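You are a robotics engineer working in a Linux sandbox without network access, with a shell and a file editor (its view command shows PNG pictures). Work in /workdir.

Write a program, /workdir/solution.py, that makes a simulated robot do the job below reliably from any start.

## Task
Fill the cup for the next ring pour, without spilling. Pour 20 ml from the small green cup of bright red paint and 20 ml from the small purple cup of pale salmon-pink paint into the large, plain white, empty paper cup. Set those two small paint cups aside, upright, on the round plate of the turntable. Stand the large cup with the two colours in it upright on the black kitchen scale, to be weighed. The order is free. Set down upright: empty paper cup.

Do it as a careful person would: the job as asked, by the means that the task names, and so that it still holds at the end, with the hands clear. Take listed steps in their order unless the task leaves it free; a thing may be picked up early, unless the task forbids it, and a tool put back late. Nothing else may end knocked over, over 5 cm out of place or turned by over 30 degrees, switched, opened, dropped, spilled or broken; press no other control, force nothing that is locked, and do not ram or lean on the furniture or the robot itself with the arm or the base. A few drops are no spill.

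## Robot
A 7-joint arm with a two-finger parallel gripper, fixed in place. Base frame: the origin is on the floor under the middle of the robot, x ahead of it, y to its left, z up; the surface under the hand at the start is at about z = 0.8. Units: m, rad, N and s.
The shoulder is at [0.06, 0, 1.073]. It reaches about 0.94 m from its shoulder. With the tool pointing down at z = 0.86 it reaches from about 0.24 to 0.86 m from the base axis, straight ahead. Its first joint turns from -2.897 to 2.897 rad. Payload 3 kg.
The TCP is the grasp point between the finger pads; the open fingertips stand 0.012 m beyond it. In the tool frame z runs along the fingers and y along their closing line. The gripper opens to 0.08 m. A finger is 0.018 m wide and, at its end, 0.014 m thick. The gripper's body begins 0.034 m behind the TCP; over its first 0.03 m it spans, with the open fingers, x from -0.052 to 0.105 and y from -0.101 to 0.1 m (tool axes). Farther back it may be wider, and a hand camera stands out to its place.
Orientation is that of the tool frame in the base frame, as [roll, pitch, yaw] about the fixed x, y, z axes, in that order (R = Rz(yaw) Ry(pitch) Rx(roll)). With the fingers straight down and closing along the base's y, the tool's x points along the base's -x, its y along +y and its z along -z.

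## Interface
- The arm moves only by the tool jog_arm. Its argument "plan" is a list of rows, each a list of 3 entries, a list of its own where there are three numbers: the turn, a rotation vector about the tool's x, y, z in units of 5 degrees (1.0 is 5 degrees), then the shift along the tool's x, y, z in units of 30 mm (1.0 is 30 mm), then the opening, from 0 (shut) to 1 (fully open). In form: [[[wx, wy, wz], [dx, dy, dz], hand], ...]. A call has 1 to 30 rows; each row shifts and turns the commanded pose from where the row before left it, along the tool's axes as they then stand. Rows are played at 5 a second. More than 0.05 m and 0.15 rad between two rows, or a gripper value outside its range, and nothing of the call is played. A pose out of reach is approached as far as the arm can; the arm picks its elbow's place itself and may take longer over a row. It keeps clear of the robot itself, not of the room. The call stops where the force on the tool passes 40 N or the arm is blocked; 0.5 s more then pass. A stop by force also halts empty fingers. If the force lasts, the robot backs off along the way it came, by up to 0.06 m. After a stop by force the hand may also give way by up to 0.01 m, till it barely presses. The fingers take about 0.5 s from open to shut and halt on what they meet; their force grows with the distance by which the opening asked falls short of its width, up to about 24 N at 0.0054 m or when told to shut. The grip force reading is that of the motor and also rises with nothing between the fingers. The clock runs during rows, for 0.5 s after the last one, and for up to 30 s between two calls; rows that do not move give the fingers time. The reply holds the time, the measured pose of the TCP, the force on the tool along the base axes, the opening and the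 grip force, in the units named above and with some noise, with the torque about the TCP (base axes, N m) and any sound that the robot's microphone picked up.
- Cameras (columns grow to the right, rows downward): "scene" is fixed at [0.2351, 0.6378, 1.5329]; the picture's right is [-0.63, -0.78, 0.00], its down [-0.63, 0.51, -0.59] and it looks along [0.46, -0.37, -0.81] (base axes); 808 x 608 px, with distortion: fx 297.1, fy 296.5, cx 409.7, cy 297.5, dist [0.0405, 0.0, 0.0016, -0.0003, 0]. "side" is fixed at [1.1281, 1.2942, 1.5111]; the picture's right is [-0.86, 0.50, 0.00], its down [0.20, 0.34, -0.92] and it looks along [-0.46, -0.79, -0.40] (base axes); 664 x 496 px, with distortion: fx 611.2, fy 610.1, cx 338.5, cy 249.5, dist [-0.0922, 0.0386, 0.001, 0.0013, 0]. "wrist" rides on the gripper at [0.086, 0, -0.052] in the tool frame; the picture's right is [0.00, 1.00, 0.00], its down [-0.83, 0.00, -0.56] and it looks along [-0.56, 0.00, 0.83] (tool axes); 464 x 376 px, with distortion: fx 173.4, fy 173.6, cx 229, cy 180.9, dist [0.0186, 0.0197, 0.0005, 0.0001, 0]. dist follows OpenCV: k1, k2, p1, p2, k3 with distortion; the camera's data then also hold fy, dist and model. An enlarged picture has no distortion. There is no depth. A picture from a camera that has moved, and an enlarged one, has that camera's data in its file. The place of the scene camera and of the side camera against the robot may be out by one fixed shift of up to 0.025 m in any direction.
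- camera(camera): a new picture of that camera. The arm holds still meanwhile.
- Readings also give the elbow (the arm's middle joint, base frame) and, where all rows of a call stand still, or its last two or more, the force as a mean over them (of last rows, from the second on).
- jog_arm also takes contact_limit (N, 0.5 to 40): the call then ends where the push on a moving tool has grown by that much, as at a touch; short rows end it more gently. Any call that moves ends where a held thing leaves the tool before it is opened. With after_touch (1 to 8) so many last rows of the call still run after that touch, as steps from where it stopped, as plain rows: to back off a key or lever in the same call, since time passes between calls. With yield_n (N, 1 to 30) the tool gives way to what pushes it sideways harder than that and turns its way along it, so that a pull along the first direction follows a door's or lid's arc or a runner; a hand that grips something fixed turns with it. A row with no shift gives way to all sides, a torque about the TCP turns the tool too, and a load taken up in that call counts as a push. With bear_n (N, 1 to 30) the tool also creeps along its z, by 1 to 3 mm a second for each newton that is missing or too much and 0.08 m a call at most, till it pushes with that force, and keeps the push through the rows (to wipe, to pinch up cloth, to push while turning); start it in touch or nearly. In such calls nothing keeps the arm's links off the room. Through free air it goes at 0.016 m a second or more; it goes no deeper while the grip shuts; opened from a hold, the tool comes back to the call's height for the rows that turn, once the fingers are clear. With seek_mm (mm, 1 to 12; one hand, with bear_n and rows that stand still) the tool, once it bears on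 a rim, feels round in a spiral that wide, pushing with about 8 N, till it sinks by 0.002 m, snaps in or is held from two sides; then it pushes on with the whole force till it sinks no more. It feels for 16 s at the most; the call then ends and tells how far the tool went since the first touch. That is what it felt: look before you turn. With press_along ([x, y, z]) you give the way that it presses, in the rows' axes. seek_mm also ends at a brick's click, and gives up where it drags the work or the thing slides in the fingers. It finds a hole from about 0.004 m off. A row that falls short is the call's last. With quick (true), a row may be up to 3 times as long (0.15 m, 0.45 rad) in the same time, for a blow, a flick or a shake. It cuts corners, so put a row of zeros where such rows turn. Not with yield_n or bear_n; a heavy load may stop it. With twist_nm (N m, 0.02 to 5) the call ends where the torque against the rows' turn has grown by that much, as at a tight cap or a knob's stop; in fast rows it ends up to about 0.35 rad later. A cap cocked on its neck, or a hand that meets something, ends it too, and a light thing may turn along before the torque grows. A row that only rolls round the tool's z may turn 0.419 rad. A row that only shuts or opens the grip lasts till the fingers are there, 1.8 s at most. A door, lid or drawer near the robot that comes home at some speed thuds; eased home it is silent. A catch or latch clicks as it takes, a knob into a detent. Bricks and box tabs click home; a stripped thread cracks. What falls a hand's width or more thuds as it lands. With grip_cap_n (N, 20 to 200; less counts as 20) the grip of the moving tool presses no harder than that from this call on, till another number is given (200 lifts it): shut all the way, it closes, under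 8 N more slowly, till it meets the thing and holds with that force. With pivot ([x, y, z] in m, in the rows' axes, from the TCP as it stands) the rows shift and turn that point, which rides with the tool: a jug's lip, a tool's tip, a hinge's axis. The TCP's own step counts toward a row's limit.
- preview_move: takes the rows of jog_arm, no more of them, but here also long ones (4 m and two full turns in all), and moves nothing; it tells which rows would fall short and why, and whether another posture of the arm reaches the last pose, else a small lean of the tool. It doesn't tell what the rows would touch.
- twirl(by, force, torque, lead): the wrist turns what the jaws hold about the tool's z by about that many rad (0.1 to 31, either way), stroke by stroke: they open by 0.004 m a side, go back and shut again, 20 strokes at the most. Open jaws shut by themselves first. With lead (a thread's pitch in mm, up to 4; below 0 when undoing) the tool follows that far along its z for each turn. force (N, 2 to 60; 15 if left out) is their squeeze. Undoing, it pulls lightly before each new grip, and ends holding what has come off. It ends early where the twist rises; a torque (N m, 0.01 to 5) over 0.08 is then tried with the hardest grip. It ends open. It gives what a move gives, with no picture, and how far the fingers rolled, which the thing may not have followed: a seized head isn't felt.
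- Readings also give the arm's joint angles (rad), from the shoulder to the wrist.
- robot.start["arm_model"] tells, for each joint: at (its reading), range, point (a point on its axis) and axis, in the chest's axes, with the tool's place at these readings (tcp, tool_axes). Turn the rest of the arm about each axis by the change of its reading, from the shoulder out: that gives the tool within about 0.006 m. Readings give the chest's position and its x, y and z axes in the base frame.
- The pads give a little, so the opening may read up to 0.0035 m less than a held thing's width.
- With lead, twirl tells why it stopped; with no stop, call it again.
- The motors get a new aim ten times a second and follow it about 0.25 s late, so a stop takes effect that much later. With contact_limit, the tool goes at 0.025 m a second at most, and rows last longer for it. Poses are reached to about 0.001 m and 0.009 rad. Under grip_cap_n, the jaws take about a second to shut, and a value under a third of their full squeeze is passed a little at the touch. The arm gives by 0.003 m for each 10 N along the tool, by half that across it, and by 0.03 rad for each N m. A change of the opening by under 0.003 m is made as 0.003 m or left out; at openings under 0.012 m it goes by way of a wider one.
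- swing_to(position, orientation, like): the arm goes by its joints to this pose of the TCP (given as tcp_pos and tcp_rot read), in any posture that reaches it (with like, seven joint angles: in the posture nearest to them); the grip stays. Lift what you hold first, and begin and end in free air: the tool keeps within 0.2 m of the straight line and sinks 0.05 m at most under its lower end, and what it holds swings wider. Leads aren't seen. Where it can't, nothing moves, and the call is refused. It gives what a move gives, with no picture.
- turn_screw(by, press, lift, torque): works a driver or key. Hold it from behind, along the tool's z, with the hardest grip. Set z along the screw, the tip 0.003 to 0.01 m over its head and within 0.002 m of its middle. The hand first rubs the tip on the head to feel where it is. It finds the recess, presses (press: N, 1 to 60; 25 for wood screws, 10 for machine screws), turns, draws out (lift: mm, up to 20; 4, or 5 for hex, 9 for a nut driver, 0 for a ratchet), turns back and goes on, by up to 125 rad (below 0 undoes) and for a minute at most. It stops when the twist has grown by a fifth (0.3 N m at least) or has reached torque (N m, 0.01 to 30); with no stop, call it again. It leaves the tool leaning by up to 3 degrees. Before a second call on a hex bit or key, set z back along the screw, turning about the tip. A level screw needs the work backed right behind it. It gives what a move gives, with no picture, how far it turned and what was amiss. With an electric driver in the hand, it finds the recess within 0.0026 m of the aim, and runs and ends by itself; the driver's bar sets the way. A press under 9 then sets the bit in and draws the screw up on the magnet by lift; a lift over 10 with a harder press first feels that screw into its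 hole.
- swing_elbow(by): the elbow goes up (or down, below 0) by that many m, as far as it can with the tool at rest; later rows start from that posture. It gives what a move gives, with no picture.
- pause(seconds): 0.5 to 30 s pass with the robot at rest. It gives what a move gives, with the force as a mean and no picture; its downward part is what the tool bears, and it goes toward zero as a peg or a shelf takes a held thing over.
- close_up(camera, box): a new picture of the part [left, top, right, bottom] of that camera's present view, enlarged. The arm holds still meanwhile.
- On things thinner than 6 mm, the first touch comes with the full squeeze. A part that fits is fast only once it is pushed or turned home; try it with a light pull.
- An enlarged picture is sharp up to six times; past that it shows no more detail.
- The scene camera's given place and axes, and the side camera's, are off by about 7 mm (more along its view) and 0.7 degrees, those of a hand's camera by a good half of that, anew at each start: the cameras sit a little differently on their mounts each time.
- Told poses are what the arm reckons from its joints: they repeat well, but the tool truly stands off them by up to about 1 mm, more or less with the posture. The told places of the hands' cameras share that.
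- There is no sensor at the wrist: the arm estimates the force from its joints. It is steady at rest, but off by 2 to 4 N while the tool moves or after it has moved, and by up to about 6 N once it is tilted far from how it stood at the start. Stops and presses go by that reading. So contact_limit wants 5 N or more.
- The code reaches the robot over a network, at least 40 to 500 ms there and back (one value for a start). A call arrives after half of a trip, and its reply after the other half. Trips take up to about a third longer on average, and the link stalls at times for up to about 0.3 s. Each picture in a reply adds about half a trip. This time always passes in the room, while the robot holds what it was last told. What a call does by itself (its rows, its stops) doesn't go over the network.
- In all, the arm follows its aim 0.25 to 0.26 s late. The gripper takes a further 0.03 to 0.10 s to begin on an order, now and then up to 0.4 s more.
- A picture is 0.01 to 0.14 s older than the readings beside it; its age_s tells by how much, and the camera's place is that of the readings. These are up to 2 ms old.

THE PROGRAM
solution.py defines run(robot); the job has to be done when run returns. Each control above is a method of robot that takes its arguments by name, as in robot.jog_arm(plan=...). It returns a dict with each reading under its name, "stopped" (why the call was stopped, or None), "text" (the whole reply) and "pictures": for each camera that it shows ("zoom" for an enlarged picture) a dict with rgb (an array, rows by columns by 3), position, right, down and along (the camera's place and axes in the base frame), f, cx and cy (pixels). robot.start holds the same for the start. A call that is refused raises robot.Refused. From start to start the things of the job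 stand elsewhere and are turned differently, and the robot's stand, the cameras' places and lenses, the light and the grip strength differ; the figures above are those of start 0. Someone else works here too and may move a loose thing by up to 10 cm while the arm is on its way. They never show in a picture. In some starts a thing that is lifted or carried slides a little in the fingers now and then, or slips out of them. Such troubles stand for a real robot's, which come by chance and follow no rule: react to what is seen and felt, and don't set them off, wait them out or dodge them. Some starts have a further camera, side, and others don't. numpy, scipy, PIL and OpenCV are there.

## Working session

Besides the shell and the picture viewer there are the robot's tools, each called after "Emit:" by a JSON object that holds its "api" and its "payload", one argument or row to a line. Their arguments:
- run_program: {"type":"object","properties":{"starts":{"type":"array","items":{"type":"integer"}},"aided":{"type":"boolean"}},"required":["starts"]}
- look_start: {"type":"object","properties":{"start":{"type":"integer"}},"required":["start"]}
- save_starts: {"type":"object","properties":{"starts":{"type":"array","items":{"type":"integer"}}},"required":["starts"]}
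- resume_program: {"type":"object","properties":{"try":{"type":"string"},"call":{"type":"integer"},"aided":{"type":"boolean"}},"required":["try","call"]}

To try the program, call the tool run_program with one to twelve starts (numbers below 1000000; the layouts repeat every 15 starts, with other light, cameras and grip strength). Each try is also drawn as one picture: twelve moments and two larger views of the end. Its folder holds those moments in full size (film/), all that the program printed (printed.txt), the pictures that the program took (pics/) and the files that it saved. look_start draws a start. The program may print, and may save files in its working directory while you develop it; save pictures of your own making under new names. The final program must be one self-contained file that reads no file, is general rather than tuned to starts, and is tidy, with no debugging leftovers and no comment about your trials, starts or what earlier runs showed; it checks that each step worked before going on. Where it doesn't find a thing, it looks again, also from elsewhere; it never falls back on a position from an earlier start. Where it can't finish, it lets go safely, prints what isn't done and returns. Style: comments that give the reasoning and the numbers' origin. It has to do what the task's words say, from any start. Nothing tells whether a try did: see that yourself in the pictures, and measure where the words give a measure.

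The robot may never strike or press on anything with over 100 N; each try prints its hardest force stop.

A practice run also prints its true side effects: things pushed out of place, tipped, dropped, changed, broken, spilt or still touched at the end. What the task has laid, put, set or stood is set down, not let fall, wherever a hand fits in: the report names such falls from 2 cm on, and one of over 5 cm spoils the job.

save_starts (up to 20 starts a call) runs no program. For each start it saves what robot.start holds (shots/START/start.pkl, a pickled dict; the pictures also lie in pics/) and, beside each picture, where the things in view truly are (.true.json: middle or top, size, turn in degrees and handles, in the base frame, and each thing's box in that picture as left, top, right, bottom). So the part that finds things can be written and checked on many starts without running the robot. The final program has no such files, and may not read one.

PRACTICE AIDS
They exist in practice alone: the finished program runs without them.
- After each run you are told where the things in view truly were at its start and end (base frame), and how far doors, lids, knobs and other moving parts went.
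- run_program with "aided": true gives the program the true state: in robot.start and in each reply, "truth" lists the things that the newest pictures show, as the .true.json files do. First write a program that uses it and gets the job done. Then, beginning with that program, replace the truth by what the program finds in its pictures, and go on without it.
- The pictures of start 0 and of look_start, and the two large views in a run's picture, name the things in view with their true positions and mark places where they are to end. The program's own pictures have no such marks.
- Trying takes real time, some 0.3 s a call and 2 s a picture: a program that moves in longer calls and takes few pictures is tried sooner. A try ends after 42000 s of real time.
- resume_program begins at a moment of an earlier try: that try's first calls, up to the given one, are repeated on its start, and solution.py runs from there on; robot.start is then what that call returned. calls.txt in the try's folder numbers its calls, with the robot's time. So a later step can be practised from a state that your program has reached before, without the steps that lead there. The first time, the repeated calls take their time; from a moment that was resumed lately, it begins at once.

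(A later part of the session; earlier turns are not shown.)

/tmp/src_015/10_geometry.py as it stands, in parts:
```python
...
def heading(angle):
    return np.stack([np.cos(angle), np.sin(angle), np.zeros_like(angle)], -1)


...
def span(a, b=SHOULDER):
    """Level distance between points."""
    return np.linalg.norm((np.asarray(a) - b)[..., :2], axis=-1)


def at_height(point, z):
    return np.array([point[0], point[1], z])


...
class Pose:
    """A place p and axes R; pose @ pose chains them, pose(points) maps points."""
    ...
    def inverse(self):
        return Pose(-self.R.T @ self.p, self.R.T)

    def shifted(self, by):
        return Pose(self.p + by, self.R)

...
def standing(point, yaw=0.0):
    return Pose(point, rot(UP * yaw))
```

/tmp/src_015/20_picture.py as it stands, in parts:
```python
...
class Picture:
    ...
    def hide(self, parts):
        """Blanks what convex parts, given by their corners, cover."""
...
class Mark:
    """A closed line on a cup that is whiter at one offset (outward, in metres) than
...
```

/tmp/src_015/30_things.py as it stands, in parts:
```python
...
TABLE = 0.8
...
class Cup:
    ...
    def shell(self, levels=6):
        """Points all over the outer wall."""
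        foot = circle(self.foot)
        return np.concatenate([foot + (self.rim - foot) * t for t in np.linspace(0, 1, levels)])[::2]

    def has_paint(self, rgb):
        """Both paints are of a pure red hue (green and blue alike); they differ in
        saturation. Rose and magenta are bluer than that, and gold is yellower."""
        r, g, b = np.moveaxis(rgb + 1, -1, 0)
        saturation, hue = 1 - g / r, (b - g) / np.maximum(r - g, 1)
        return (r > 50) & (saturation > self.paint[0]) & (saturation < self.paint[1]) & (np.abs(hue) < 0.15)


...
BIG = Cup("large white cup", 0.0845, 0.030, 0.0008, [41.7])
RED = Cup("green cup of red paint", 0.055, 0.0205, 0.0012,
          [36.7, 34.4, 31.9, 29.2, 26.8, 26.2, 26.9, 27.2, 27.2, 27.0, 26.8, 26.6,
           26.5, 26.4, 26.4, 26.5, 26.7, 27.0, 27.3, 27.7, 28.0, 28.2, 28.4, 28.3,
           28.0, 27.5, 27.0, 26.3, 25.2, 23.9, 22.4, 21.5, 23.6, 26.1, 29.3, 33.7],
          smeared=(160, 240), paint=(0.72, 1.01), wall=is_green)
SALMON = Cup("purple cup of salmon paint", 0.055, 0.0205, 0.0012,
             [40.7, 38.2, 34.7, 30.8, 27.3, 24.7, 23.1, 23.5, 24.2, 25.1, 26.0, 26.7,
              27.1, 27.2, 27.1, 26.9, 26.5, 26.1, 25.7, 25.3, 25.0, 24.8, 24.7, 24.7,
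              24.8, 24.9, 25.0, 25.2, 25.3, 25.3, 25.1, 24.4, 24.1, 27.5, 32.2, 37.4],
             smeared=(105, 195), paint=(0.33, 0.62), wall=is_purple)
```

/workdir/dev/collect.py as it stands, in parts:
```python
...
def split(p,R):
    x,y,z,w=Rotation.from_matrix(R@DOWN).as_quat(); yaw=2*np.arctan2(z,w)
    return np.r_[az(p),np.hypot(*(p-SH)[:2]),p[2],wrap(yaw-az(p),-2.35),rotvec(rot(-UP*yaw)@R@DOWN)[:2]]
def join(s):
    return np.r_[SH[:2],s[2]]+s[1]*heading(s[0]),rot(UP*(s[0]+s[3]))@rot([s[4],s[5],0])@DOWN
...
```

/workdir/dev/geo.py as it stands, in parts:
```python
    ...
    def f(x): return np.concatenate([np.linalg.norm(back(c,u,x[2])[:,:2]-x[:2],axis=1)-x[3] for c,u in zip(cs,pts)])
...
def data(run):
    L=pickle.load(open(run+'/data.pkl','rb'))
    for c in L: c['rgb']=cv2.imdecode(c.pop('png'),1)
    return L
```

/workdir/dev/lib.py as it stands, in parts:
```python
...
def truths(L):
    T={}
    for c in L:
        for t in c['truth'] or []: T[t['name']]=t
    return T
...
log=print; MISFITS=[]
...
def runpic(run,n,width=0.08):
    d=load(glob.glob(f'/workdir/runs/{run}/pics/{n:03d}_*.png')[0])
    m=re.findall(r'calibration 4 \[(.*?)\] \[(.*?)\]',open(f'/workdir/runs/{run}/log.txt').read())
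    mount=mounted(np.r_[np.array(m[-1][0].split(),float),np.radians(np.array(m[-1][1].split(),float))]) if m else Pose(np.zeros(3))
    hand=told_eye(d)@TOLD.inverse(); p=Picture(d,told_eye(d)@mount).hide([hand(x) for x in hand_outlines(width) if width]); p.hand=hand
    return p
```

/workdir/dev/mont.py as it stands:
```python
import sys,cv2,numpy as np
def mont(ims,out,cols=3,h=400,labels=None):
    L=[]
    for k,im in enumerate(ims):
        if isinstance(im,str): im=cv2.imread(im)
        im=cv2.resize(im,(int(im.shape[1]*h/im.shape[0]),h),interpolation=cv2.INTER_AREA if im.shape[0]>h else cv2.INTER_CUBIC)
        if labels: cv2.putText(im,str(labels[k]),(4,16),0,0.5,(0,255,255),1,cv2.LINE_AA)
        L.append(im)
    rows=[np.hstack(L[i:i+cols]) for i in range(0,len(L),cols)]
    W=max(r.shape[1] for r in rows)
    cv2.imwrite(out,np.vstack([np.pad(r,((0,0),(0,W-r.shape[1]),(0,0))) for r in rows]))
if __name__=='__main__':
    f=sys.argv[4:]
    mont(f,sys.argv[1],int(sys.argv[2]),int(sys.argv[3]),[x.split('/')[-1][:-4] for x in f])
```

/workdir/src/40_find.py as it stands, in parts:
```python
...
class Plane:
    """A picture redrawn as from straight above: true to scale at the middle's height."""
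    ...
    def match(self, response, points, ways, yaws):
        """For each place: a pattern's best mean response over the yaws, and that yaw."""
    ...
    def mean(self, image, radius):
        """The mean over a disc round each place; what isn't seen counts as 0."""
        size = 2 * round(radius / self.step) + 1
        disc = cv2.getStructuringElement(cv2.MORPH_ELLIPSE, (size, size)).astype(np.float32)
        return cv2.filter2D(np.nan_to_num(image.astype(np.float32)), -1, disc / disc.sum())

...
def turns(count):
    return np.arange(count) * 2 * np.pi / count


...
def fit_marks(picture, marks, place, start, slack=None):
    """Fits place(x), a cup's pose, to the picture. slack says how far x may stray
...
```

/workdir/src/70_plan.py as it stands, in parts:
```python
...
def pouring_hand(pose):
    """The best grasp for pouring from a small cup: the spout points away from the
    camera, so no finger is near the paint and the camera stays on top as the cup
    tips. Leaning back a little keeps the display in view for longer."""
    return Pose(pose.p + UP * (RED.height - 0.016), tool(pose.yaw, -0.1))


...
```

Emit:
{"api": "run_program", "payload": {
  "starts": [0,1,2,3,4,5],
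  "aided": true
}}

```text
start 0: the program ran to its end; ended at 627 s after 581 calls; force stops 0; side effects: none; picture: runs/016_start0/film.png
truly, at the start (base frame, m): red paint cup middle [0.911, 0.15, 0.827], turned -90.0 degrees; empty pouring cup middle [0.595, 0.201, 0.842], turned 87.0 degrees; turntable plate top [0.45, 0.53, 0.87], turned -90.0 degrees; salmon paint cup middle [0.603, 0.068, 0.827], turned -59.0 degrees; kitchen scale pan top [0.468, -0.1, 0.818], turned -90.0 degrees; kitchen scale middle [0.45, -0.1, 0.809], turned -90.0 degrees; kitchen scale tare button middle [0.364, -0.155, 0.819], slid to -0.0 (shut 0.0, open 0.002); navy paint cup middle [0.732, 0.063, 0.827], turned -90.0 degrees
truly, at the end (base frame, m): red paint cup middle [0.509, 0.497, 0.898], turned 43.0 degrees; empty pouring cup middle [0.486, -0.099, 0.86], turned 72.0 degrees; turntable plate top [0.45, 0.53, 0.87], turned -90.0 degrees; salmon paint cup middle [0.412, 0.47, 0.898], turned 18.0 degrees; kitchen scale pan top [0.468, -0.1, 0.818], turned -90.0 degrees; kitchen scale middle [0.45, -0.1, 0.809], turned -90.0 degrees; kitchen scale tare button middle [0.364, -0.155, 0.819], slid to -0.0 (shut 0.0, open 0.002)
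truly, parts that move: kitchen scale tare button slides from 0 (shut) to 2 (open) mm: -0 at the start, -0 to -0 on the way, -0 at the end; turntable turns from 0 (shut) to 360 (open) degrees: -0 at the start, -0.3 to 0.2 on the way, 0 at the end; torch gas knob turns from 0 (shut) to 120 (open) degrees: 0 at the start, 0 to 0 on the way, 0 at the end; torch ignition button slides from 0 (shut) to 5 (open) mm: -0 at the start, -0 to -0 on the way, -0 at the end; second leg lock turns from 0 (shut) to 70 (open) degrees: -0 at the start, -0 to -0 on the way, -0 at the end; airbrush trigger slides from 0 (shut) to 4 (open) mm: -0 at the start, -0 to -0 on the way, -0 at the end; second tripod leg slides from 0 (shut) to 180 (open) mm: -0 at the start, -0 to -0 on the way, -0 at the end
Setback: the large white cup is no longer under the hand
Setback: the large white cup is no longer under the hand
Setback: the large white cup is no longer under the hand
Poured 24 g from the purple cup of salmon paint.
Poured 26 g from the green cup of red paint.

start 1: the program ran to its end; ended at 893 s after 730 calls; force stops 0; side effects: none; picture: runs/016_start1/film.png
truly, at the start (base frame, m): red paint cup middle [0.812, 0.25, 0.827], turned -90.0 degrees; empty pouring cup middle [0.476, 0.355, 0.842], turned -65.0 degrees; turntable plate top [0.35, 0.63, 0.87], turned -90.0 degrees; salmon paint cup middle [0.556, 0.177, 0.827], turned 157.0 degrees; kitchen scale pan top [0.368, 0.0, 0.818], turned -90.0 degrees; kitchen scale middle [0.35, 0.0, 0.809], turned -90.0 degrees; kitchen scale tare button middle [0.264, -0.055, 0.819], slid to -0.0 (shut 0.0, open 0.002); navy paint cup middle [0.632, 0.163, 0.827], turned -90.0 degrees; rose paint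 cup middle [0.711, 0.176, 0.827], turned -90.0 degrees
truly, at the end (base frame, m): red paint cup middle [0.411, 0.595, 0.898], turned 44.0 degrees; empty pouring cup middle [0.383, 0.0, 0.86], turned -82.0 degrees; turntable plate top [0.35, 0.63, 0.87], turned -90.0 degrees; salmon paint cup middle [0.313, 0.572, 0.898], turned 34.0 degrees; kitchen scale pan top [0.368, 0.0, 0.818], turned -90.0 degrees; turntable middle [0.35, 0.63, 0.866], turned to 0.1 degrees (shut 0.0, open 360.0); turntable base middle [0.35, 0.63, 0.826], turned -90.0 degrees; small empty cup middle [0.62, 0.51, 0.827], turned -90.0 degrees; stir stick middle [0.552, 0.693, 0.801], turned -88.0 degrees; stir stick middle [0.576, 0.693, 0.801], turned -94.0 degrees
truly, parts that move: kitchen scale tare button slides from 0 (shut) to 2 (open) mm: -0 at the start, -0 to -0 on the way, -0 at the end; airbrush trigger slides from 0 (shut) to 4 (open) mm: -0 at the start, -0 to -0 on the way, -0 at the end; turntable turns from 0 (shut) to 360 (open) degrees: -0 at the start, -0.2 to 0.4 on the way, 0.1 at the end; torch gas knob turns from 0 (shut) to 120 (open) degrees: 0 at the start, 0 to 0 on the way, 0 at the end; second leg lock turns from 0 (shut) to 70 (open) degrees: -0 at the start, -0 to -0 on the way, -0 at the end; torch ignition button slides from 0 (shut) to 5 (open) mm: -0 at the start, -0 to -0 on the way, -0 at the end; second tripod leg slides from 0 (shut) to 180 (open) mm: -0 at the start, -0 to -0 on the way, -0 at the end
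Setback: the large white cup is no longer under the hand
Setback: the large white cup is no longer under the hand
Setback: the large white cup is no longer under the hand
Setback: the large white cup is no longer under the hand
Setback: the large white cup is no longer under the hand
Setback: the large white cup is no longer under the hand
Setback: the large white cup is no longer under the hand
Setback: the large white cup is no longer under the hand
Poured 24 g from the purple cup of salmon paint.
Poured 0 g from the green cup of red paint.
Not done: pouring 20 ml from the green cup of red paint

start 2: the program ran to its end; ended at 880 s after 810 calls; force stops 0; side effects: none; picture: runs/016_start2/film.png
truly, at the start (base frame, m): red paint cup middle [0.844, 0.209, 0.827], turned -7.0 degrees; empty pouring cup middle [0.461, 0.149, 0.842], turned 162.0 degrees; turntable plate top [0.4, 0.63, 0.87], turned -90.0 degrees; salmon paint cup middle [0.591, 0.173, 0.827], turned -140.0 degrees; kitchen scale pan top [0.418, 0.0, 0.818], turned -90.0 degrees; kitchen scale middle [0.4, 0.0, 0.809], turned -90.0 degrees; navy paint cup middle [0.682, 0.163, 0.827], turned -90.0 degrees; kitchen scale tare button middle [0.314, -0.055, 0.819], slid to -0.0 (shut 0.0, open 0.002); rose paint cup middle [0.761, 0.176, 0.827], turned -90.0 degrees; magenta paint cup middle [0.774, 0.244, 0.827], turned -90.0 degrees
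truly, at the end (base frame, m): red paint cup middle [0.471, 0.63, 0.898], turned 58.0 degrees; empty pouring cup middle [0.434, 0.0, 0.86], turned 158.0 degrees; turntable plate top [0.4, 0.63, 0.87], turned -90.0 degrees; salmon paint cup middle [0.367, 0.574, 0.898], turned 32.0 degrees; kitchen scale pan top [0.418, 0.0, 0.818], turned -90.0 degrees; kitchen scale middle [0.4, 0.0, 0.809], turned -90.0 degrees; kitchen scale tare button middle [0.314, -0.055, 0.819], slid to -0.0 (shut 0.0, open 0.002)
truly, parts that move: kitchen scale tare button slides from 0 (shut) to 2 (open) mm: -0 at the start, -0 to -0 on the way, -0 at the end; airbrush trigger slides from 0 (shut) to 4 (open) mm: -0 at the start, -0 to -0 on the way, -0 at the end; turntable turns from 0 (shut) to 360 (open) degrees: -0 at the start, -0.5 to -0 on the way, -0.4 at the end; torch gas knob turns from 0 (shut) to 120 (open) degrees: 0 at the start, 0 to 0 on the way, 0 at the end; second leg lock turns from 0 (shut) to 70 (open) degrees: -0 at the start, -0 to -0 on the way, -0 at the end; second tripod leg slides from 0 (shut) to 180 (open) mm: -0 at the start, -0 to -0 on the way, -0 at the end; camcorder turns from 0 (shut) to -70 (open) degrees: 0.1 at the start, 0.1 to 0.1 on the way, 0.1 at the end
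Setback: the large white cup is no longer under the hand
Setback: the large white cup is no longer under the hand
Setback: the large white cup is no longer under the hand
Setback: the large white cup is no longer under the hand
Setback: the large white cup is no longer under the hand
Setback: the large white cup is no longer under the hand
Setback: the large white cup is no longer under the hand
Poured 23 g from the purple cup of salmon paint.
Poured 24 g from the green cup of red paint.

start 3: the program ran to its end; ended at 502 s after 463 calls; force stops 0; side effects: none; picture: runs/016_start3/film.png
truly, at the start (base frame, m): red paint cup middle [0.861, 0.2, 0.827], turned -90.0 degrees; empty pouring cup middle [0.421, 0.206, 0.842], turned 160.0 degrees; turntable plate top [0.4, 0.58, 0.87], turned -90.0 degrees; salmon paint cup middle [0.606, 0.032, 0.827], turned -90.0 degrees; kitchen scale pan top [0.418, -0.05, 0.818], turned -90.0 degrees; turntable middle [0.4, 0.58, 0.866], turned to -0.0 degrees (shut 0.0, open 360.0); turntable base middle [0.4, 0.58, 0.826], turned -90.0 degrees
truly, at the end (base frame, m): red paint cup middle [0.46, 0.546, 0.898], turned 41.0 degrees; empty pouring cup middle [0.435, -0.051, 0.86], turned 148.0 degrees; turntable plate top [0.4, 0.58, 0.87], turned -90.0 degrees; salmon paint cup middle [0.364, 0.523, 0.898], turned 18.0 degrees; kitchen scale pan top [0.418, -0.05, 0.818], turned -90.0 degrees; kitchen scale middle [0.4, -0.05, 0.809], turned -90.0 degrees; kitchen scale tare button middle [0.314, -0.105, 0.819], slid to -0.0 (shut 0.0, open 0.002)
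truly, parts that move: turntable turns from 0 (shut) to 360 (open) degrees: -0 at the start, -0.1 to 0.3 on the way, 0.1 at the end; kitchen scale tare button slides from 0 (shut) to 2 (open) mm: -0 at the start, -0 to -0 on the way, -0 at the end; airbrush trigger slides from 0 (shut) to 4 (open) mm: -0 at the start, -0 to -0 on the way, -0 at the end; second leg lock turns from 0 (shut) to 70 (open) degrees: -0 at the start, -0 to -0 on the way, -0 at the end; torch gas knob turns from 0 (shut) to 120 (open) degrees: 0 at the start, 0 to 0 on the way, 0 at the end; torch ignition button slides from 0 (shut) to 5 (open) mm: -0 at the start, -0 to -0 on the way, -0 at the end; second tripod leg slides from 0 (shut) to 180 (open) mm: -0 at the start, -0 to -0 on the way, -0 at the end
Setback: the large white cup is no longer under the hand
Poured 24 g from the purple cup of salmon paint.
Poured 24 g from the green cup of red paint.

start 4: the program ran to its end; ended at 510 s after 406 calls; force stops 0; side effects: none; picture: runs/016_start4/film.png
truly, at the start (base frame, m): red paint cup middle [0.893, 0.159, 0.827], turned -112.0 degrees; empty pouring cup middle [0.341, 0.28, 0.842], turned -73.0 degrees; turntable plate top [0.45, 0.63, 0.87], turned -90.0 degrees; salmon paint cup middle [0.656, 0.232, 0.827], turned -93.0 degrees; kitchen scale pan top [0.468, 0.0, 0.818], turned -90.0 degrees; turntable middle [0.45, 0.63, 0.866], turned to -0.0 degrees (shut 0.0, open 360.0)
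truly, at the end (base frame, m): red paint cup middle [0.512, 0.594, 0.898], turned 43.0 degrees; empty pouring cup middle [0.485, 0.001, 0.86], turned -104.0 degrees; turntable plate top [0.45, 0.63, 0.87], turned -91.0 degrees; salmon paint cup middle [0.412, 0.57, 0.898], turned 18.0 degrees; kitchen scale pan top [0.468, 0.0, 0.818], turned -90.0 degrees; kitchen scale middle [0.45, 0.0, 0.809], turned -90.0 degrees; kitchen scale tare button middle [0.364, -0.055, 0.819], slid to -0.0 (shut 0.0, open 0.002)
truly, parts that move: turntable turns from 0 (shut) to 360 (open) degrees: -0 at the start, -0.7 to -0 on the way, -0.7 at the end; kitchen scale tare button slides from 0 (shut) to 2 (open) mm: -0 at the start, -0 to -0 on the way, -0 at the end; airbrush trigger slides from 0 (shut) to 4 (open) mm: -0 at the start, -0 to -0 on the way, -0 at the end; torch gas knob turns from 0 (shut) to 120 (open) degrees: 0 at the start, 0 to 0 on the way, 0 at the end; second leg lock turns from 0 (shut) to 70 (open) degrees: -0 at the start, -0 to -0 on the way, -0 at the end; torch ignition button slides from 0 (shut) to 5 (open) mm: -0 at the start, -0 to -0 on the way, -0 at the end; second tripod leg slides from 0 (shut) to 180 (open) mm: -0 at the start, -0 to -0 on the way, -0 at the end
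Poured 24 g from the purple cup of salmon paint.
Poured 27 g from the green cup of red paint.

start 5: the program ran to its end; ended at 563 s after 401 calls; force stops 0; side effects: none; picture: runs/016_start5/film.png
truly, at the start (base frame, m): red paint cup middle [0.846, 0.129, 0.827], turned -11.0 degrees; empty pouring cup middle [0.466, 0.198, 0.842], turned -151.0 degrees; turntable plate top [0.4, 0.53, 0.87], turned -90.0 degrees; salmon paint cup middle [0.635, -0.086, 0.827], turned -172.0 degrees; kitchen scale pan top [0.418, -0.1, 0.818], turned -90.0 degrees; navy paint cup middle [0.682, 0.063, 0.827], turned -90.0 degrees; kitchen scale middle [0.4, -0.1, 0.809], turned -90.0 degrees
truly, at the end (base frame, m): red paint cup middle [0.464, 0.498, 0.898], turned 43.0 degrees; empty pouring cup middle [0.435, -0.103, 0.86], turned -166.0 degrees; turntable plate top [0.4, 0.53, 0.87], turned -90.0 degrees; salmon paint cup middle [0.363, 0.475, 0.898], turned 18.0 degrees; kitchen scale pan top [0.418, -0.1, 0.818], turned -90.0 degrees; kitchen scale middle [0.4, -0.1, 0.809], turned -90.0 degrees; kitchen scale tare button middle [0.314, -0.155, 0.819], slid to -0.0 (shut 0.0, open 0.002)
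truly, parts that move: turntable turns from 0 (shut) to 360 (open) degrees: -0 at the start, -0.3 to -0 on the way, -0.3 at the end; kitchen scale tare button slides from 0 (shut) to 2 (open) mm: -0 at the start, -0 to -0 on the way, -0 at the end; airbrush trigger slides from 0 (shut) to 4 (open) mm: -0 at the start, -0 to -0 on the way, -0 at the end; second leg lock turns from 0 (shut) to 70 (open) degrees: -0 at the start, -0 to -0 on the way, -0 at the end; second tripod leg slides from 0 (shut) to 180 (open) mm: -0 at the start, -0 to -0 on the way, -0 at the end; torch gas knob turns from 0 (shut) to 120 (open) degrees: 0 at the start, 0 to 0 on the way, 0 at the end; torch ignition button slides from 0 (shut) to 5 (open) mm: -0 at the start, -0 to -0 on the way, -0 at the end
Setback: the green cup of red paint is no longer under the hand
Setback: the green cup of red paint is no longer under the hand
Setback: the green cup of red paint is no longer under the hand
Poured 24 g from the purple cup of salmon paint.
Poured 26 g from the green cup of red paint.
```

```bash
cd /workdir && for s in 0 1 2 3 4 5; do echo "== $s"; grep -E "share|score|pour |unread|rim not|not at|not confirmed|pours" runs/016_start$s/log.txt | sed 's/ cup of [a-z]* paint//; s/, /,/g' | awk '{ if ($2=="pour") {printf "\n%s\n", $0} else printf "%s | ", $0}' | sed -E 's/(([0-9.]+):([0-9]+) )(([0-9.]+):\3 )+([0-9.]+:\3 )/\1.. \6/' | cut -c1-900; echo; done; grep -n "" runs/016_start1/calls.txt | sed -n 100,104p | cut -c1-200
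```

```text
== 0
132 pours [(0.1,35),(0.08,40),(0.07,30),(0.07,-45)] | 137 share 0.38 | 137 big not confirmed | 201 pours [(0.1,-45),(0.08,-40),(0.07,35),(0.07,-50)] | 206 share 0.48 | 206 big not confirmed | 237 score purple 0.7 | 269 pours [(0.11,-45),(0.09,-50),(0.09,-40),(0.07,40)] | 274 share 0.57 | 
315 pour 8 14.0:8 .. 44.0:8 46.0:9 47.2:12 48.4:16 49.6:19 50.6:21 51.6:23 52.5:25 53.1:27 53.3:28 53.7:29 54.2:30 54.6:31 54.6:33 54.6:34 -> 32 worst 0.047 1.98
344 score purple 0.69 | 369 share 0.72 | 458 pours [(0.18,40),(0.17,35),(0.16,45),(0.15,50)] | 463 share 0.43 | 463 big not confirmed | 509 share 0.73 | 530 pours [(0.1,-45),(0.1,40),(0.09,35),(0.09,-50)] | 535 share 0.78 | 
585 pour 32 14.0:32 .. 32.0:32 34.0:33 35.2:35 36.4:35 37.6:33 38.8:36 40.0:37 41.2:37 42.4:38 43.6:39 44.8:40 46.0:42 47.2:42 48.4:44 49.6:45 50.8:46 52.0:47 53.2:48 54.4:49 55.6:51 56.2:53 56.2:54 56.2:55 56.5:56 56.5:56 56.8:54 58.0:55 59.0:56 59.0:57 59.0:57 59.0:58 -> 58 worst 0.055 1.95

== 1
151 pours [(0.16,35),(0.15,40),(0.14,55),(0.14,60)] | 156 share 0.45 | 156 big not confirmed | 224 pours [(0.07,-45),(0.07,35),(0.06,-40),(0.05,30)] | 229 share 0.65 | 
273 pour 8 14.0:8 .. 44.0:8 46.0:9 47.2:12 48.4:15 49.6:18 50.8:21 51.6:24 51.9:26 51.9:27 52.6:28 53.4:29 53.9:29 54.7:31 55.0:32 55.0:33 55.0:35 -> 32 worst 0.043 2.61
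327 share 0.71 | 384 share 0.71 | 406 pours [(0.09,35),(0.08,-45),(0.08,30),(0.06,40)] | 411 share 0.42 | 411 big not confirmed | 459 share 0.69 | 480 pours [(0.09,35),(0.08,-45),(0.08,30),(0.07,-50)] | 486 share 0.4 | 486 big not confirmed | 534 share 0.75 | 556 pours [(0.08,35),(0.08,-45),(0.07,30),(0.07,-40)] | 561 share 0.31 | 561 big not confirmed | 609 share 0.75 | 630 pours [(0.09,35),(0.08,-45),(0.08,30),(0.07,-50)] | 635 share 0.39 | 635 big not confirmed | 682 share 0.79 | 704 pours [(0.09,35),(0.08,-45),(0.07,30),(0.07,-50)] | 709 share 0.47 | 709 big not confirmed | 778 pours [(0.09,35),(0.08,-45),(0.08,30),(0.06,-40)] | 783 share 0.48 | 783 big not confirmed | 816 score green 0.66 | 819 score green 0.66 | 854 pours [(0.09,35),(0.08,30),(0.07,-45),(0.06,-50)] | 859 share 0.48 | 859 big not confirmed | 

== 2
130 pours [(0.05,35),(0.05,-45),(0.05,-40),(0.05,30)] | 134 share 0.32 | 134 big not confirmed | 177 share 0.8 | 198 pours [(0.14,35),(0.12,40),(0.12,30),(0.11,45)] | 202 share 0.37 | 202 big not confirmed | 265 pours [(0.07,35),(0.05,30),(0.04,-40),(0.04,-45)] | 269 share 0.3 | 269 big not confirmed | 332 pours [(0.07,35),(0.06,30),(0.04,-45),(0.04,-40)] | 337 share 0.25 | 337 big not confirmed | 401 pours [(0.06,35),(0.05,-40),(0.05,-45),(0.04,30)] | 405 share 0.3 | 405 big not confirmed | 469 pours [(0.06,35),(0.05,-40),(0.04,30),(0.03,-45)] | 473 share 0.34 | 473 big not confirmed | 535 pours [(0.06,-40),(0.05,-35),(0.04,35),(0.04,40)] | 540 share 0.55 | 540 big not confirmed | 604 pours [(0.05,-40),(0.05,-45),(0.05,35),(0.04,30)] | 609 share 0.6 | 
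645 pour 8 14.0:8 .. 44.0:8 46.0:9 47.2:11 48.4:14 49.6:17 50.7:20 51.4:22 52.1:24 52.8:26 53.1:27 53.5:28 54.2:29 54.6:30 54.9:32 54.9:33 54.9:34 -> 31 worst 0.04 2.91
701 share 0.61 | 750 score green 0.47 | 752 score green 0.5 | 767 share 0.75 | 789 pours [(0.09,-45),(0.08,-40),(0.07,35),(0.05,40)] | 794 share 0.7 | 
838 pour 31 14.0:31 .. 32.0:31 34.0:34 35.2:35 36.4:34 37.6:36 38.8:37 40.0:38 41.2:39 42.4:40 43.6:41 44.8:42 46.0:42 47.2:43 48.4:45 49.6:46 50.8:47 52.0:48 53.1:49 54.0:51 54.3:52 54.3:53 54.7:54 54.7:55 54.7:52 55.9:55 56.5:55 56.5:56 56.5:57 -> 55 worst 0.044 2.38
870 score green 0.52 | 871 score green 0.46 | 

== 3
118 share 0.73 | 138 pours [(0.07,-45),(0.06,-40),(0.04,35),(0.03,-35)] | 143 share 0.6 | 
186 pour 8 14.0:8 .. 44.0:8 46.0:10 47.2:13 48.4:16 49.6:19 50.8:22 51.4:24 52.0:26 52.5:27 53.1:28 53.8:29 54.3:31 54.3:32 54.3:33 54.3:34 -> 32 worst 0.041 2.67
197 plate score 0.6729775 | 241 share 0.74 | 261 plate score 0.65644705 | 305 share 0.57 | 329 pours [(0.13,35),(0.12,40),(0.1,30),(0.1,45)] | 334 share 0.41 | 334 big not confirmed | 344 plate score 0.64509946 | 381 share 0.6 | 403 pours [(0.09,-45),(0.08,35),(0.07,-40),(0.06,40)] | 409 share 0.78 | 
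458 pour 32 14.0:32 .. 36.0:32 38.0:31 40.0:36 41.2:36 42.4:37 43.6:38 44.8:39 46.0:40 47.2:41 48.4:43 49.6:44 50.8:45 52.0:46 53.2:48 54.3:49 55.3:51 55.9:53 55.9:54 56.1:55 56.4:55 56.9:56 57.2:56 57.5:57 57.5:57 57.5:58 -> 56 worst 0.052 2.23
469 plate score 0.67698556 | 

== 4
160 pours [(0.1,-45),(0.09,-40),(0.08,35),(0.08,40)] | 166 share 0.74 | 
219 pour 8 14.0:8 .. 44.0:8 46.0:11 47.2:14 48.4:18 49.6:21 50.6:23 51.7:25 52.7:27 53.3:29 53.6:30 53.9:31 54.3:33 54.3:34 -> 32 worst 0.056 2.27
283 share 0.74 | 344 score green 0.69 | 361 share 0.7 | 386 pours [(0.12,-45),(0.11,40),(0.1,-40),(0.1,35)] | 393 share 0.73 | 
459 pour 32 14.0:32 .. 34.0:32 36.0:35 37.2:36 38.4:37 39.6:37 40.8:38 42.0:39 43.2:40 44.4:41 45.6:42 46.8:43 48.0:44 49.2:45 50.4:46 51.6:47 52.8:48 54.0:50 55.0:52 55.4:54 55.4:55 55.7:55 56.3:53 57.5:54 58.6:55 58.9:56 59.1:57 59.1:57 59.4:58 -> 59 worst 0.052 1.76

== 5
183 pours [(0.09,-45),(0.07,-40),(0.06,-50),(0.05,35)] | 190 share 0.6 | 
252 pour 8 14.0:8 .. 42.0:8 44.0:9 45.2:12 46.4:14 47.6:17 48.8:19 50.0:22 51.2:25 52.0:27 52.6:29 53.1:30 53.5:31 54.0:33 54.0:34 -> 32 worst 0.051 2.2
311 share 0.53 | 340 share 0.49 | 370 share 0.53 | 400 share 0.55 | 427 pours [(0.09,-45),(0.08,35),(0.08,-40),(0.06,30)] | 434 share 0.72 | 
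507 pour 32 14.0:32 .. 32.0:32 34.0:31 36.0:35 37.2:36 38.4:37 39.6:38 40.8:39 42.0:37 43.2:37 44.4:37 45.6:37 46.8:37 48.0:41 49.2:43 50.4:45 51.6:47 52.8:49 53.9:51 54.7:50 55.9:51 57.1:52 58.1:54 58.5:56 58.5:57 58.5:58 -> 58 worst 0.051 1.79

100:100 132.2 s jog_arm
101:101 132.3 s close_up
102:102 135.2 s jog_arm
103:103 137.3 s jog_arm
104:104 137.4 s close_up
```

```bash
cd /workdir && cat >> dev/lib.py <<'E'
def pics_at(run,t0,t1):
    """numbers of the pictures taken between these robot times"""
    out=[]; n=0
    files=sorted(glob.glob(f'/workdir/runs/{run}/pics/*.png'))
    nums=sorted({int(f.split('/')[-1][:3]) for f in files if not f.split('/')[-1].startswith('000')})
    calls=[l.split() for l in open(f'/workdir/runs/{run}/calls.txt') if l.split()[-1] in('camera','close_up')]
    return [k for k,c in zip(nums,calls) if t0<=float(c[1])<=t1]
def pfile(run,n): return glob.glob(f'/workdir/runs/{run}/pics/{n:03d}_*.png')[0]
E
cat > /tmp/t4.py <<'E'
exec(open('/workdir/dev/lib.py').read())
L=[];N=[]
for run,t in [('016_start2',337),('016_start2',794),('016_start1',561),('016_start0',137),('016_start5',311),('016_start5',340),('016_start2',750),('016_start2',871)]:
    n=pics_at(run,t-0.7,t+0.8); print(run,n); L.append(pfile(run,n[0])); N.append(f'{run} {n[0]}')
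mont(L,'v/a.png',4,400,N)
E
python3 /tmp/t4.py
```

```text
016_start2 [325]
016_start2 [748, 749]
016_start1 [515]
016_start0 [139]
016_start5 [248]
016_start5 [270]
016_start2 [707]
016_start2 [857]
```

View /workdir/v/a.png

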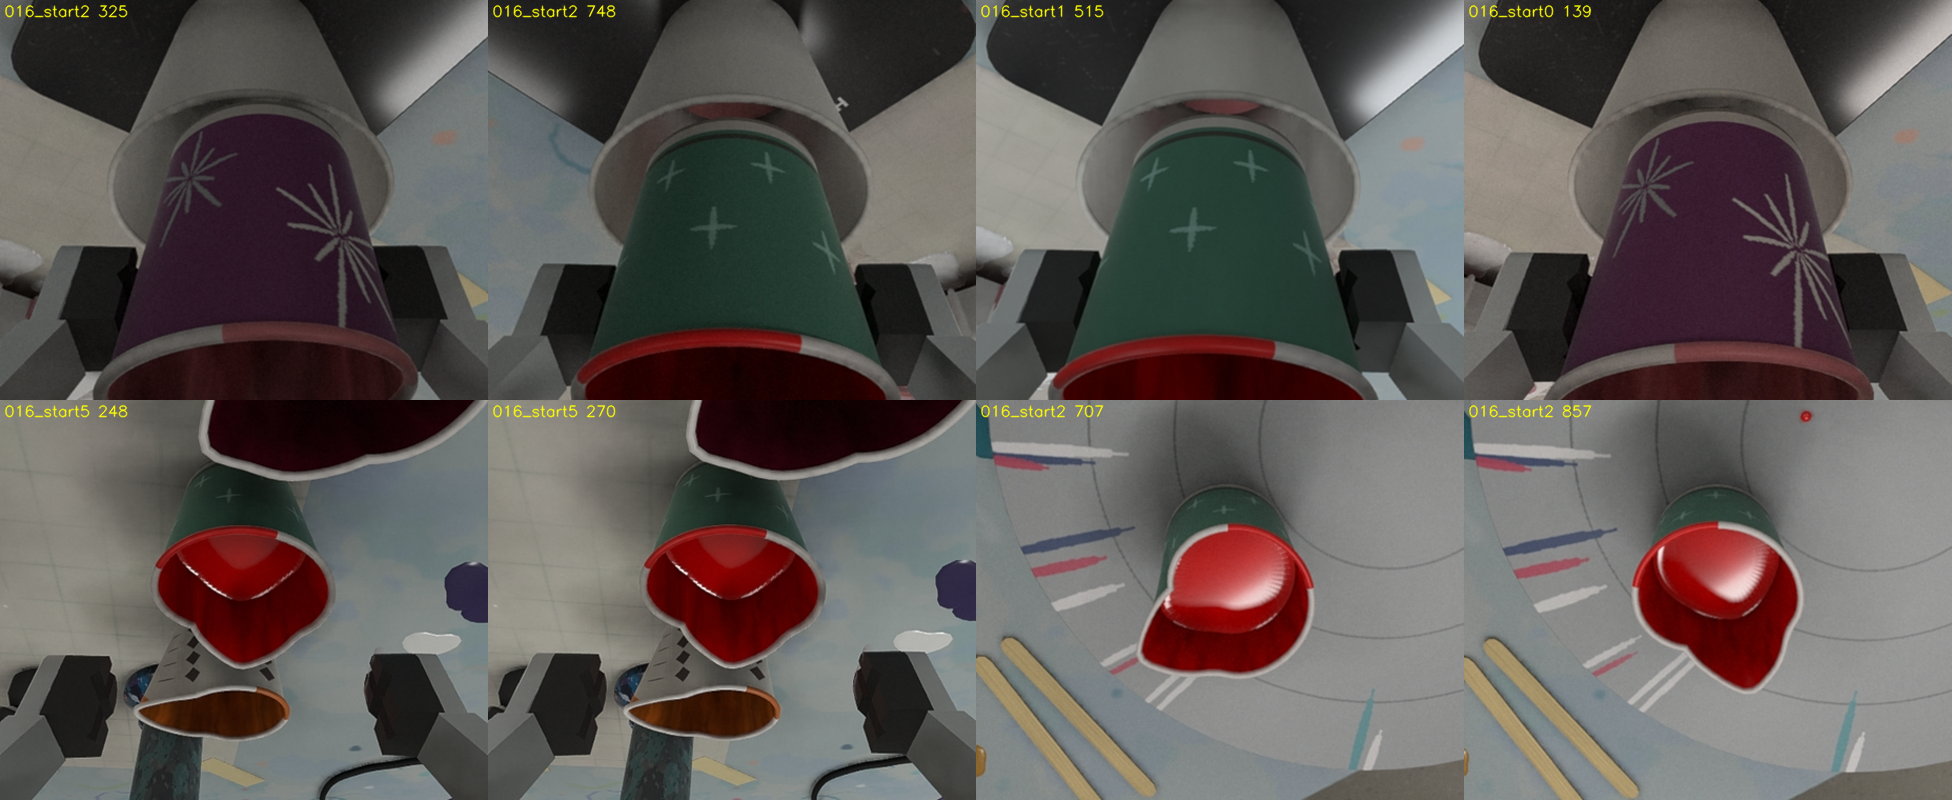

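```bash
cd /workdir && cat > /tmp/t5.py <<'E'
exec(open('/workdir/dev/lib.py').read())
def events(run):
    last={}
    for l in open(f'runs/{run}/log.txt'):
        m=re.match(r'(\d+) located (.*?) \[(.*?)\] (-?\d+)',l)
        if m:
            name=m[2]; last[name]=standing(np.array(m[3].split(),float),np.radians(float(m[4])))
            if 'cup' in name: cur=name
            yield 'located',int(m[1]),name,last[name]
        if ' hover ' in l: yield 'hover',int(l.split()[0]),cur,last[cur]
        if ' pours ' in l: yield 'pours',int(l.split()[0]),BIG.name,last[BIG.name]
CUPS={c.name:c for c in (BIG,RED,SALMON)}
def share(marks,p,pose):
    return fit_marks(p,marks,lambda x: standing([x[0],x[1],pose.p[2]],x[2]),[*pose.p[:2],pose.yaw],[.01,.01,.3])
if __name__=='__main__':
  for s in range(6):
    run=f'016_start{s}'; out=[]
    for kind,t,name,pose in events(run):
        if kind=='located': continue
        cup=CUPS[name]
        n=pics_at(run,t-.7,t+1.5)[0] if kind=='hover' else pics_at(run,t+3,t+9)[0]
        p=runpic(run,n,0.05 if kind=='pours' else 0.026 if cup is BIG else .066)
        if kind=='pours':
            held=p.hand@pouring_hand(Pose(np.zeros(3))).inverse(); p.hide([held(SALMON.shell(2))])
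        m=cup.near_marks[0]; inner=[Mark(m.points,m.light,m.darks,cup.white)]
        q,sh=share(inner,p,pose)
        off=max(share(inner,p,pose.shifted(heading(a)*d))[1] for a in turns(4) for d in (0.009,0.02,0.04))
        out.append(f'{kind[0]}{name[0]} {sh:.2f}/{off:.2f}/{1000*span(q.p,pose.p):.1f}')
    print(s,' | '.join(out))
E
python3 /tmp/t5.py
```

```text
0 hl 0.89/0.34/0.4 | hp 0.98/0.43/0.2 | pl 1.00/0.85/0.2 | hp 0.98/0.52/0.7 | pl 0.97/0.97/0.7 | hp 0.98/0.96/1.0 | pl 1.00/0.54/0.1 | hg 0.71/0.46/0.9 | hg 0.91/0.75/0.9 | pl 1.00/0.90/0.1 | hg 0.91/0.48/0.5 | pl 1.00/1.00/0.2
1 hl 0.98/0.98/1.0 | hp 1.00/1.00/0.5 | pl 0.82/0.85/0.3 | hp 1.00/1.00/0.7 | pl 0.90/0.90/1.5 | hg 0.71/0.64/1.6 | hg 0.71/0.71/1.7 | pl 0.96/1.00/0.8 | hg 0.80/0.79/0.6 | pl 1.00/0.98/0.4 | hg 0.91/0.95/0.3 | pl 0.98/0.93/0.7 | hg 0.84/0.95/0.4 | pl 0.96/0.90/0.3 | hg 0.96/0.98/0.6 | pl 1.00/0.98/0.7 | hg 1.00/1.00/1.1 | pl 0.98/0.95/0.4 | hg 0.96/0.95/0.3 | pl 0.93/0.82/0.6
2 hl 0.89/0.81/0.7 | hp 1.00/1.00/0.3 | pl 0.85/0.62/0.4 | hp 0.98/0.98/1.1 | pl 1.00/0.62/0.4 | hp 0.98/0.98/1.2 | pl 0.88/0.72/0.4 | hp 0.98/0.98/1.1 | pl 0.85/0.35/0.5 | hp 0.98/0.98/1.4 | pl 0.80/0.75/0.8 | hp 1.00/0.98/1.1 | pl 1.00/0.55/0.6 | hp 0.96/0.98/1.2 | pl 0.85/0.85/0.4 | hp 0.98/0.98/1.0 | pl 0.82/0.82/0.6 | hg 0.70/0.43/0.1 | hg 0.95/0.93/0.9 | pl 0.98/0.98/0.5
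3 hl 0.94/0.49/0.6 | hp 0.80/0.37/2.1 | pl 0.78/0.75/0.8 | hg 0.64/0.38/1.5 | hg 0.64/0.45/1.8 | pl 0.98/0.96/0.7 | hg 0.77/0.66/1.7 | pl 1.00/1.00/0.8
4 hl 1.00/1.00/1.0 | hp 0.98/0.41/1.0 | pl 0.95/0.95/0.4 | hg 0.77/0.44/1.4 | hg 0.89/0.84/0.6 | pl 1.00/1.00/0.2
5 hl 0.90/0.76/0.6 | hp 0.96/0.50/1.0 | pl 1.00/1.00/1.3 | hg 0.73/0.68/1.8 | hg 0.62/0.70/2.3 | hg 0.64/0.70/1.9 | hg 0.71/0.68/1.6 | pl 1.00/1.00/1.0
```

```bash
cd /workdir && cat > /tmp/t6.py <<'E'
__name__='x'
exec(open('/tmp/t5.py').read())
from collections import defaultdict
R=defaultdict(list)
for s in range(6):
    run=f'016_start{s}'
    for kind,t,name,pose in events(run):
        if kind=='located': continue
        cup=CUPS[name]
        n=pics_at(run,t-.7,t+1.5)[0] if kind=='hover' else pics_at(run,t+3,t+9)[0]
        p=runpic(run,n,0.05 if kind=='pours' else 0.026 if cup is BIG else .066)
        if kind=='pours':
            held=p.hand@pouring_hand(Pose(np.zeros(3))).inverse(); p.hide([held(SALMON.shell(2))])
        m=cup.near_marks[0]; inner=[Mark(m.points,m.light,m.darks,cup.white)]
        for label,marks in (('inner',inner),('far',cup.far_marks),('both',inner+cup.far_marks)):
            q,sh=share(marks,p,pose)
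            offs=[share(marks,p,pose.shifted(heading(a)*d)) for a in turns(4) for d in (0.009,0.02,0.04)]
            R[kind,name[0],label].append((sh,max([0]+[o[1] for o in offs if span(o[0].p,q.p)>0.004]),1000*span(q.p,pose.p)))
for k,v in R.items(): v=np.array(v); print(k,len(v),'min',v[:,0].min().round(2),'wrong',np.sort(v[:,1])[-3:].round(2),'shift',v[:,2].max().round(1))
# paint share / rim score for the right cup and its neighbours
def parts(cup,picture,near):
    plane = Plane(picture, near + cup.top, 0.07, 0.001)
    score, yaw = plane.match(plane.line, cup.rim[cup.white], cup.normals[cup.white], turns(60))
    paint=plane.mean(cup.has_paint(plane.rgb), 0.021); s=score*np.minimum(paint/.6,1); s[span(plane.points, near) > 0.02] = 0
    at = np.unravel_index(s.argmax(), s.shape); return round(float(s[at]),2),round(float(score[at]),2),round(float(paint[at]),2)
G=[]
for s in range(6):
    run=f'016_start{s}'
    for kind,t,name,pose in events(run):
        if kind=='located' and name in CUPS and name!=BIG.name:
            G.append(max(parts(CUPS[name],runpic(run,n,0),pose.p) for n in pics_at(run,t-.7,t+1.5)))
print('right',sorted(G)[:8])
B=[]
for s in range(12):
    L=data(f'runs/009_start{s}'); T=truths(L)
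    for d in L:
        if d['tag'].startswith('stereo') and not (B and B[-1][-1]==(s,d['tag'])):
            p=pic(d,MOUNTS[s])
            for nm,t in T.items():
                for cup,own in ((RED,'red'),(SALMON,'salmon')):
                    if 'paint cup' in nm and not nm.startswith(own): B.append((*parts(cup,p,at_height(t['centre'],TABLE)),own,nm,(s,d['tag'])))
print('wrong',sorted(B)[-6:])
E
python3 /tmp/t6.py
```

```text
('hover', 'l', 'inner') 6 min 0.89 wrong [0.3  0.34 0.35] shift 1.0
('hover', 'l', 'far') 6 min 0.7 wrong [0.11 0.13 0.19] shift 1.0
('hover', 'l', 'both') 6 min 0.79 wrong [0.18 0.22 0.27] shift 1.0
('hover', 'p', 'inner') 16 min 0.8 wrong [0.44 0.48 0.52] shift 2.1
('hover', 'p', 'far') 16 min 0.57 wrong [0.26 0.28 0.3 ] shift 1.8
('hover', 'p', 'both') 16 min 0.79 wrong [0.33 0.38 0.39] shift 2.0
('pours', 'l', 'inner') 30 min 0.78 wrong [0.44 0.44 0.46] shift 1.5
('pours', 'l', 'far') 30 min 0.28 wrong [0.2  0.21 0.22] shift 1.6
('pours', 'l', 'both') 30 min 0.61 wrong [0.3  0.32 0.32] shift 1.3
('hover', 'g', 'inner') 22 min 0.62 wrong [0.46 0.46 0.5 ] shift 2.3
('hover', 'g', 'far') 22 min 0.64 wrong [0.32 0.32 0.35] shift 2.4
('hover', 'g', 'both') 22 min 0.58 wrong [0.32 0.34 0.34] shift 1.6
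right [(0.74, 0.74, 0.95), (0.74, 0.74, 0.98), (0.75, 0.75, 0.72), (0.75, 0.75, 0.99), (0.76, 0.76, 0.99), (0.77, 0.77, 0.98), (0.78, 0.78, 0.72), (0.78, 0.78, 0.95)]
wrong [(0.35, 0.46, 0.46, 'salmon', 'rose paint cup', (8, 'stereo red paint cup')), (0.36, 0.36, 0.7, 'salmon', 'rose paint cup', (1, 'stereo red paint cup')), (0.36, 0.38, 0.57, 'salmon', 'rose paint cup', (5, 'stereo red paint cup')), (0.37, 0.51, 0.44, 'red', 'rose paint cup', (9, 'stereo salmon paint cup')), (0.38, 0.39, 0.58, 'red', 'rose paint cup', (11, 'stereo salmon paint cup')), (0.41, 0.41, 0.61, 'salmon', 'rose paint cup', (9, 'stereo red paint cup'))]
```

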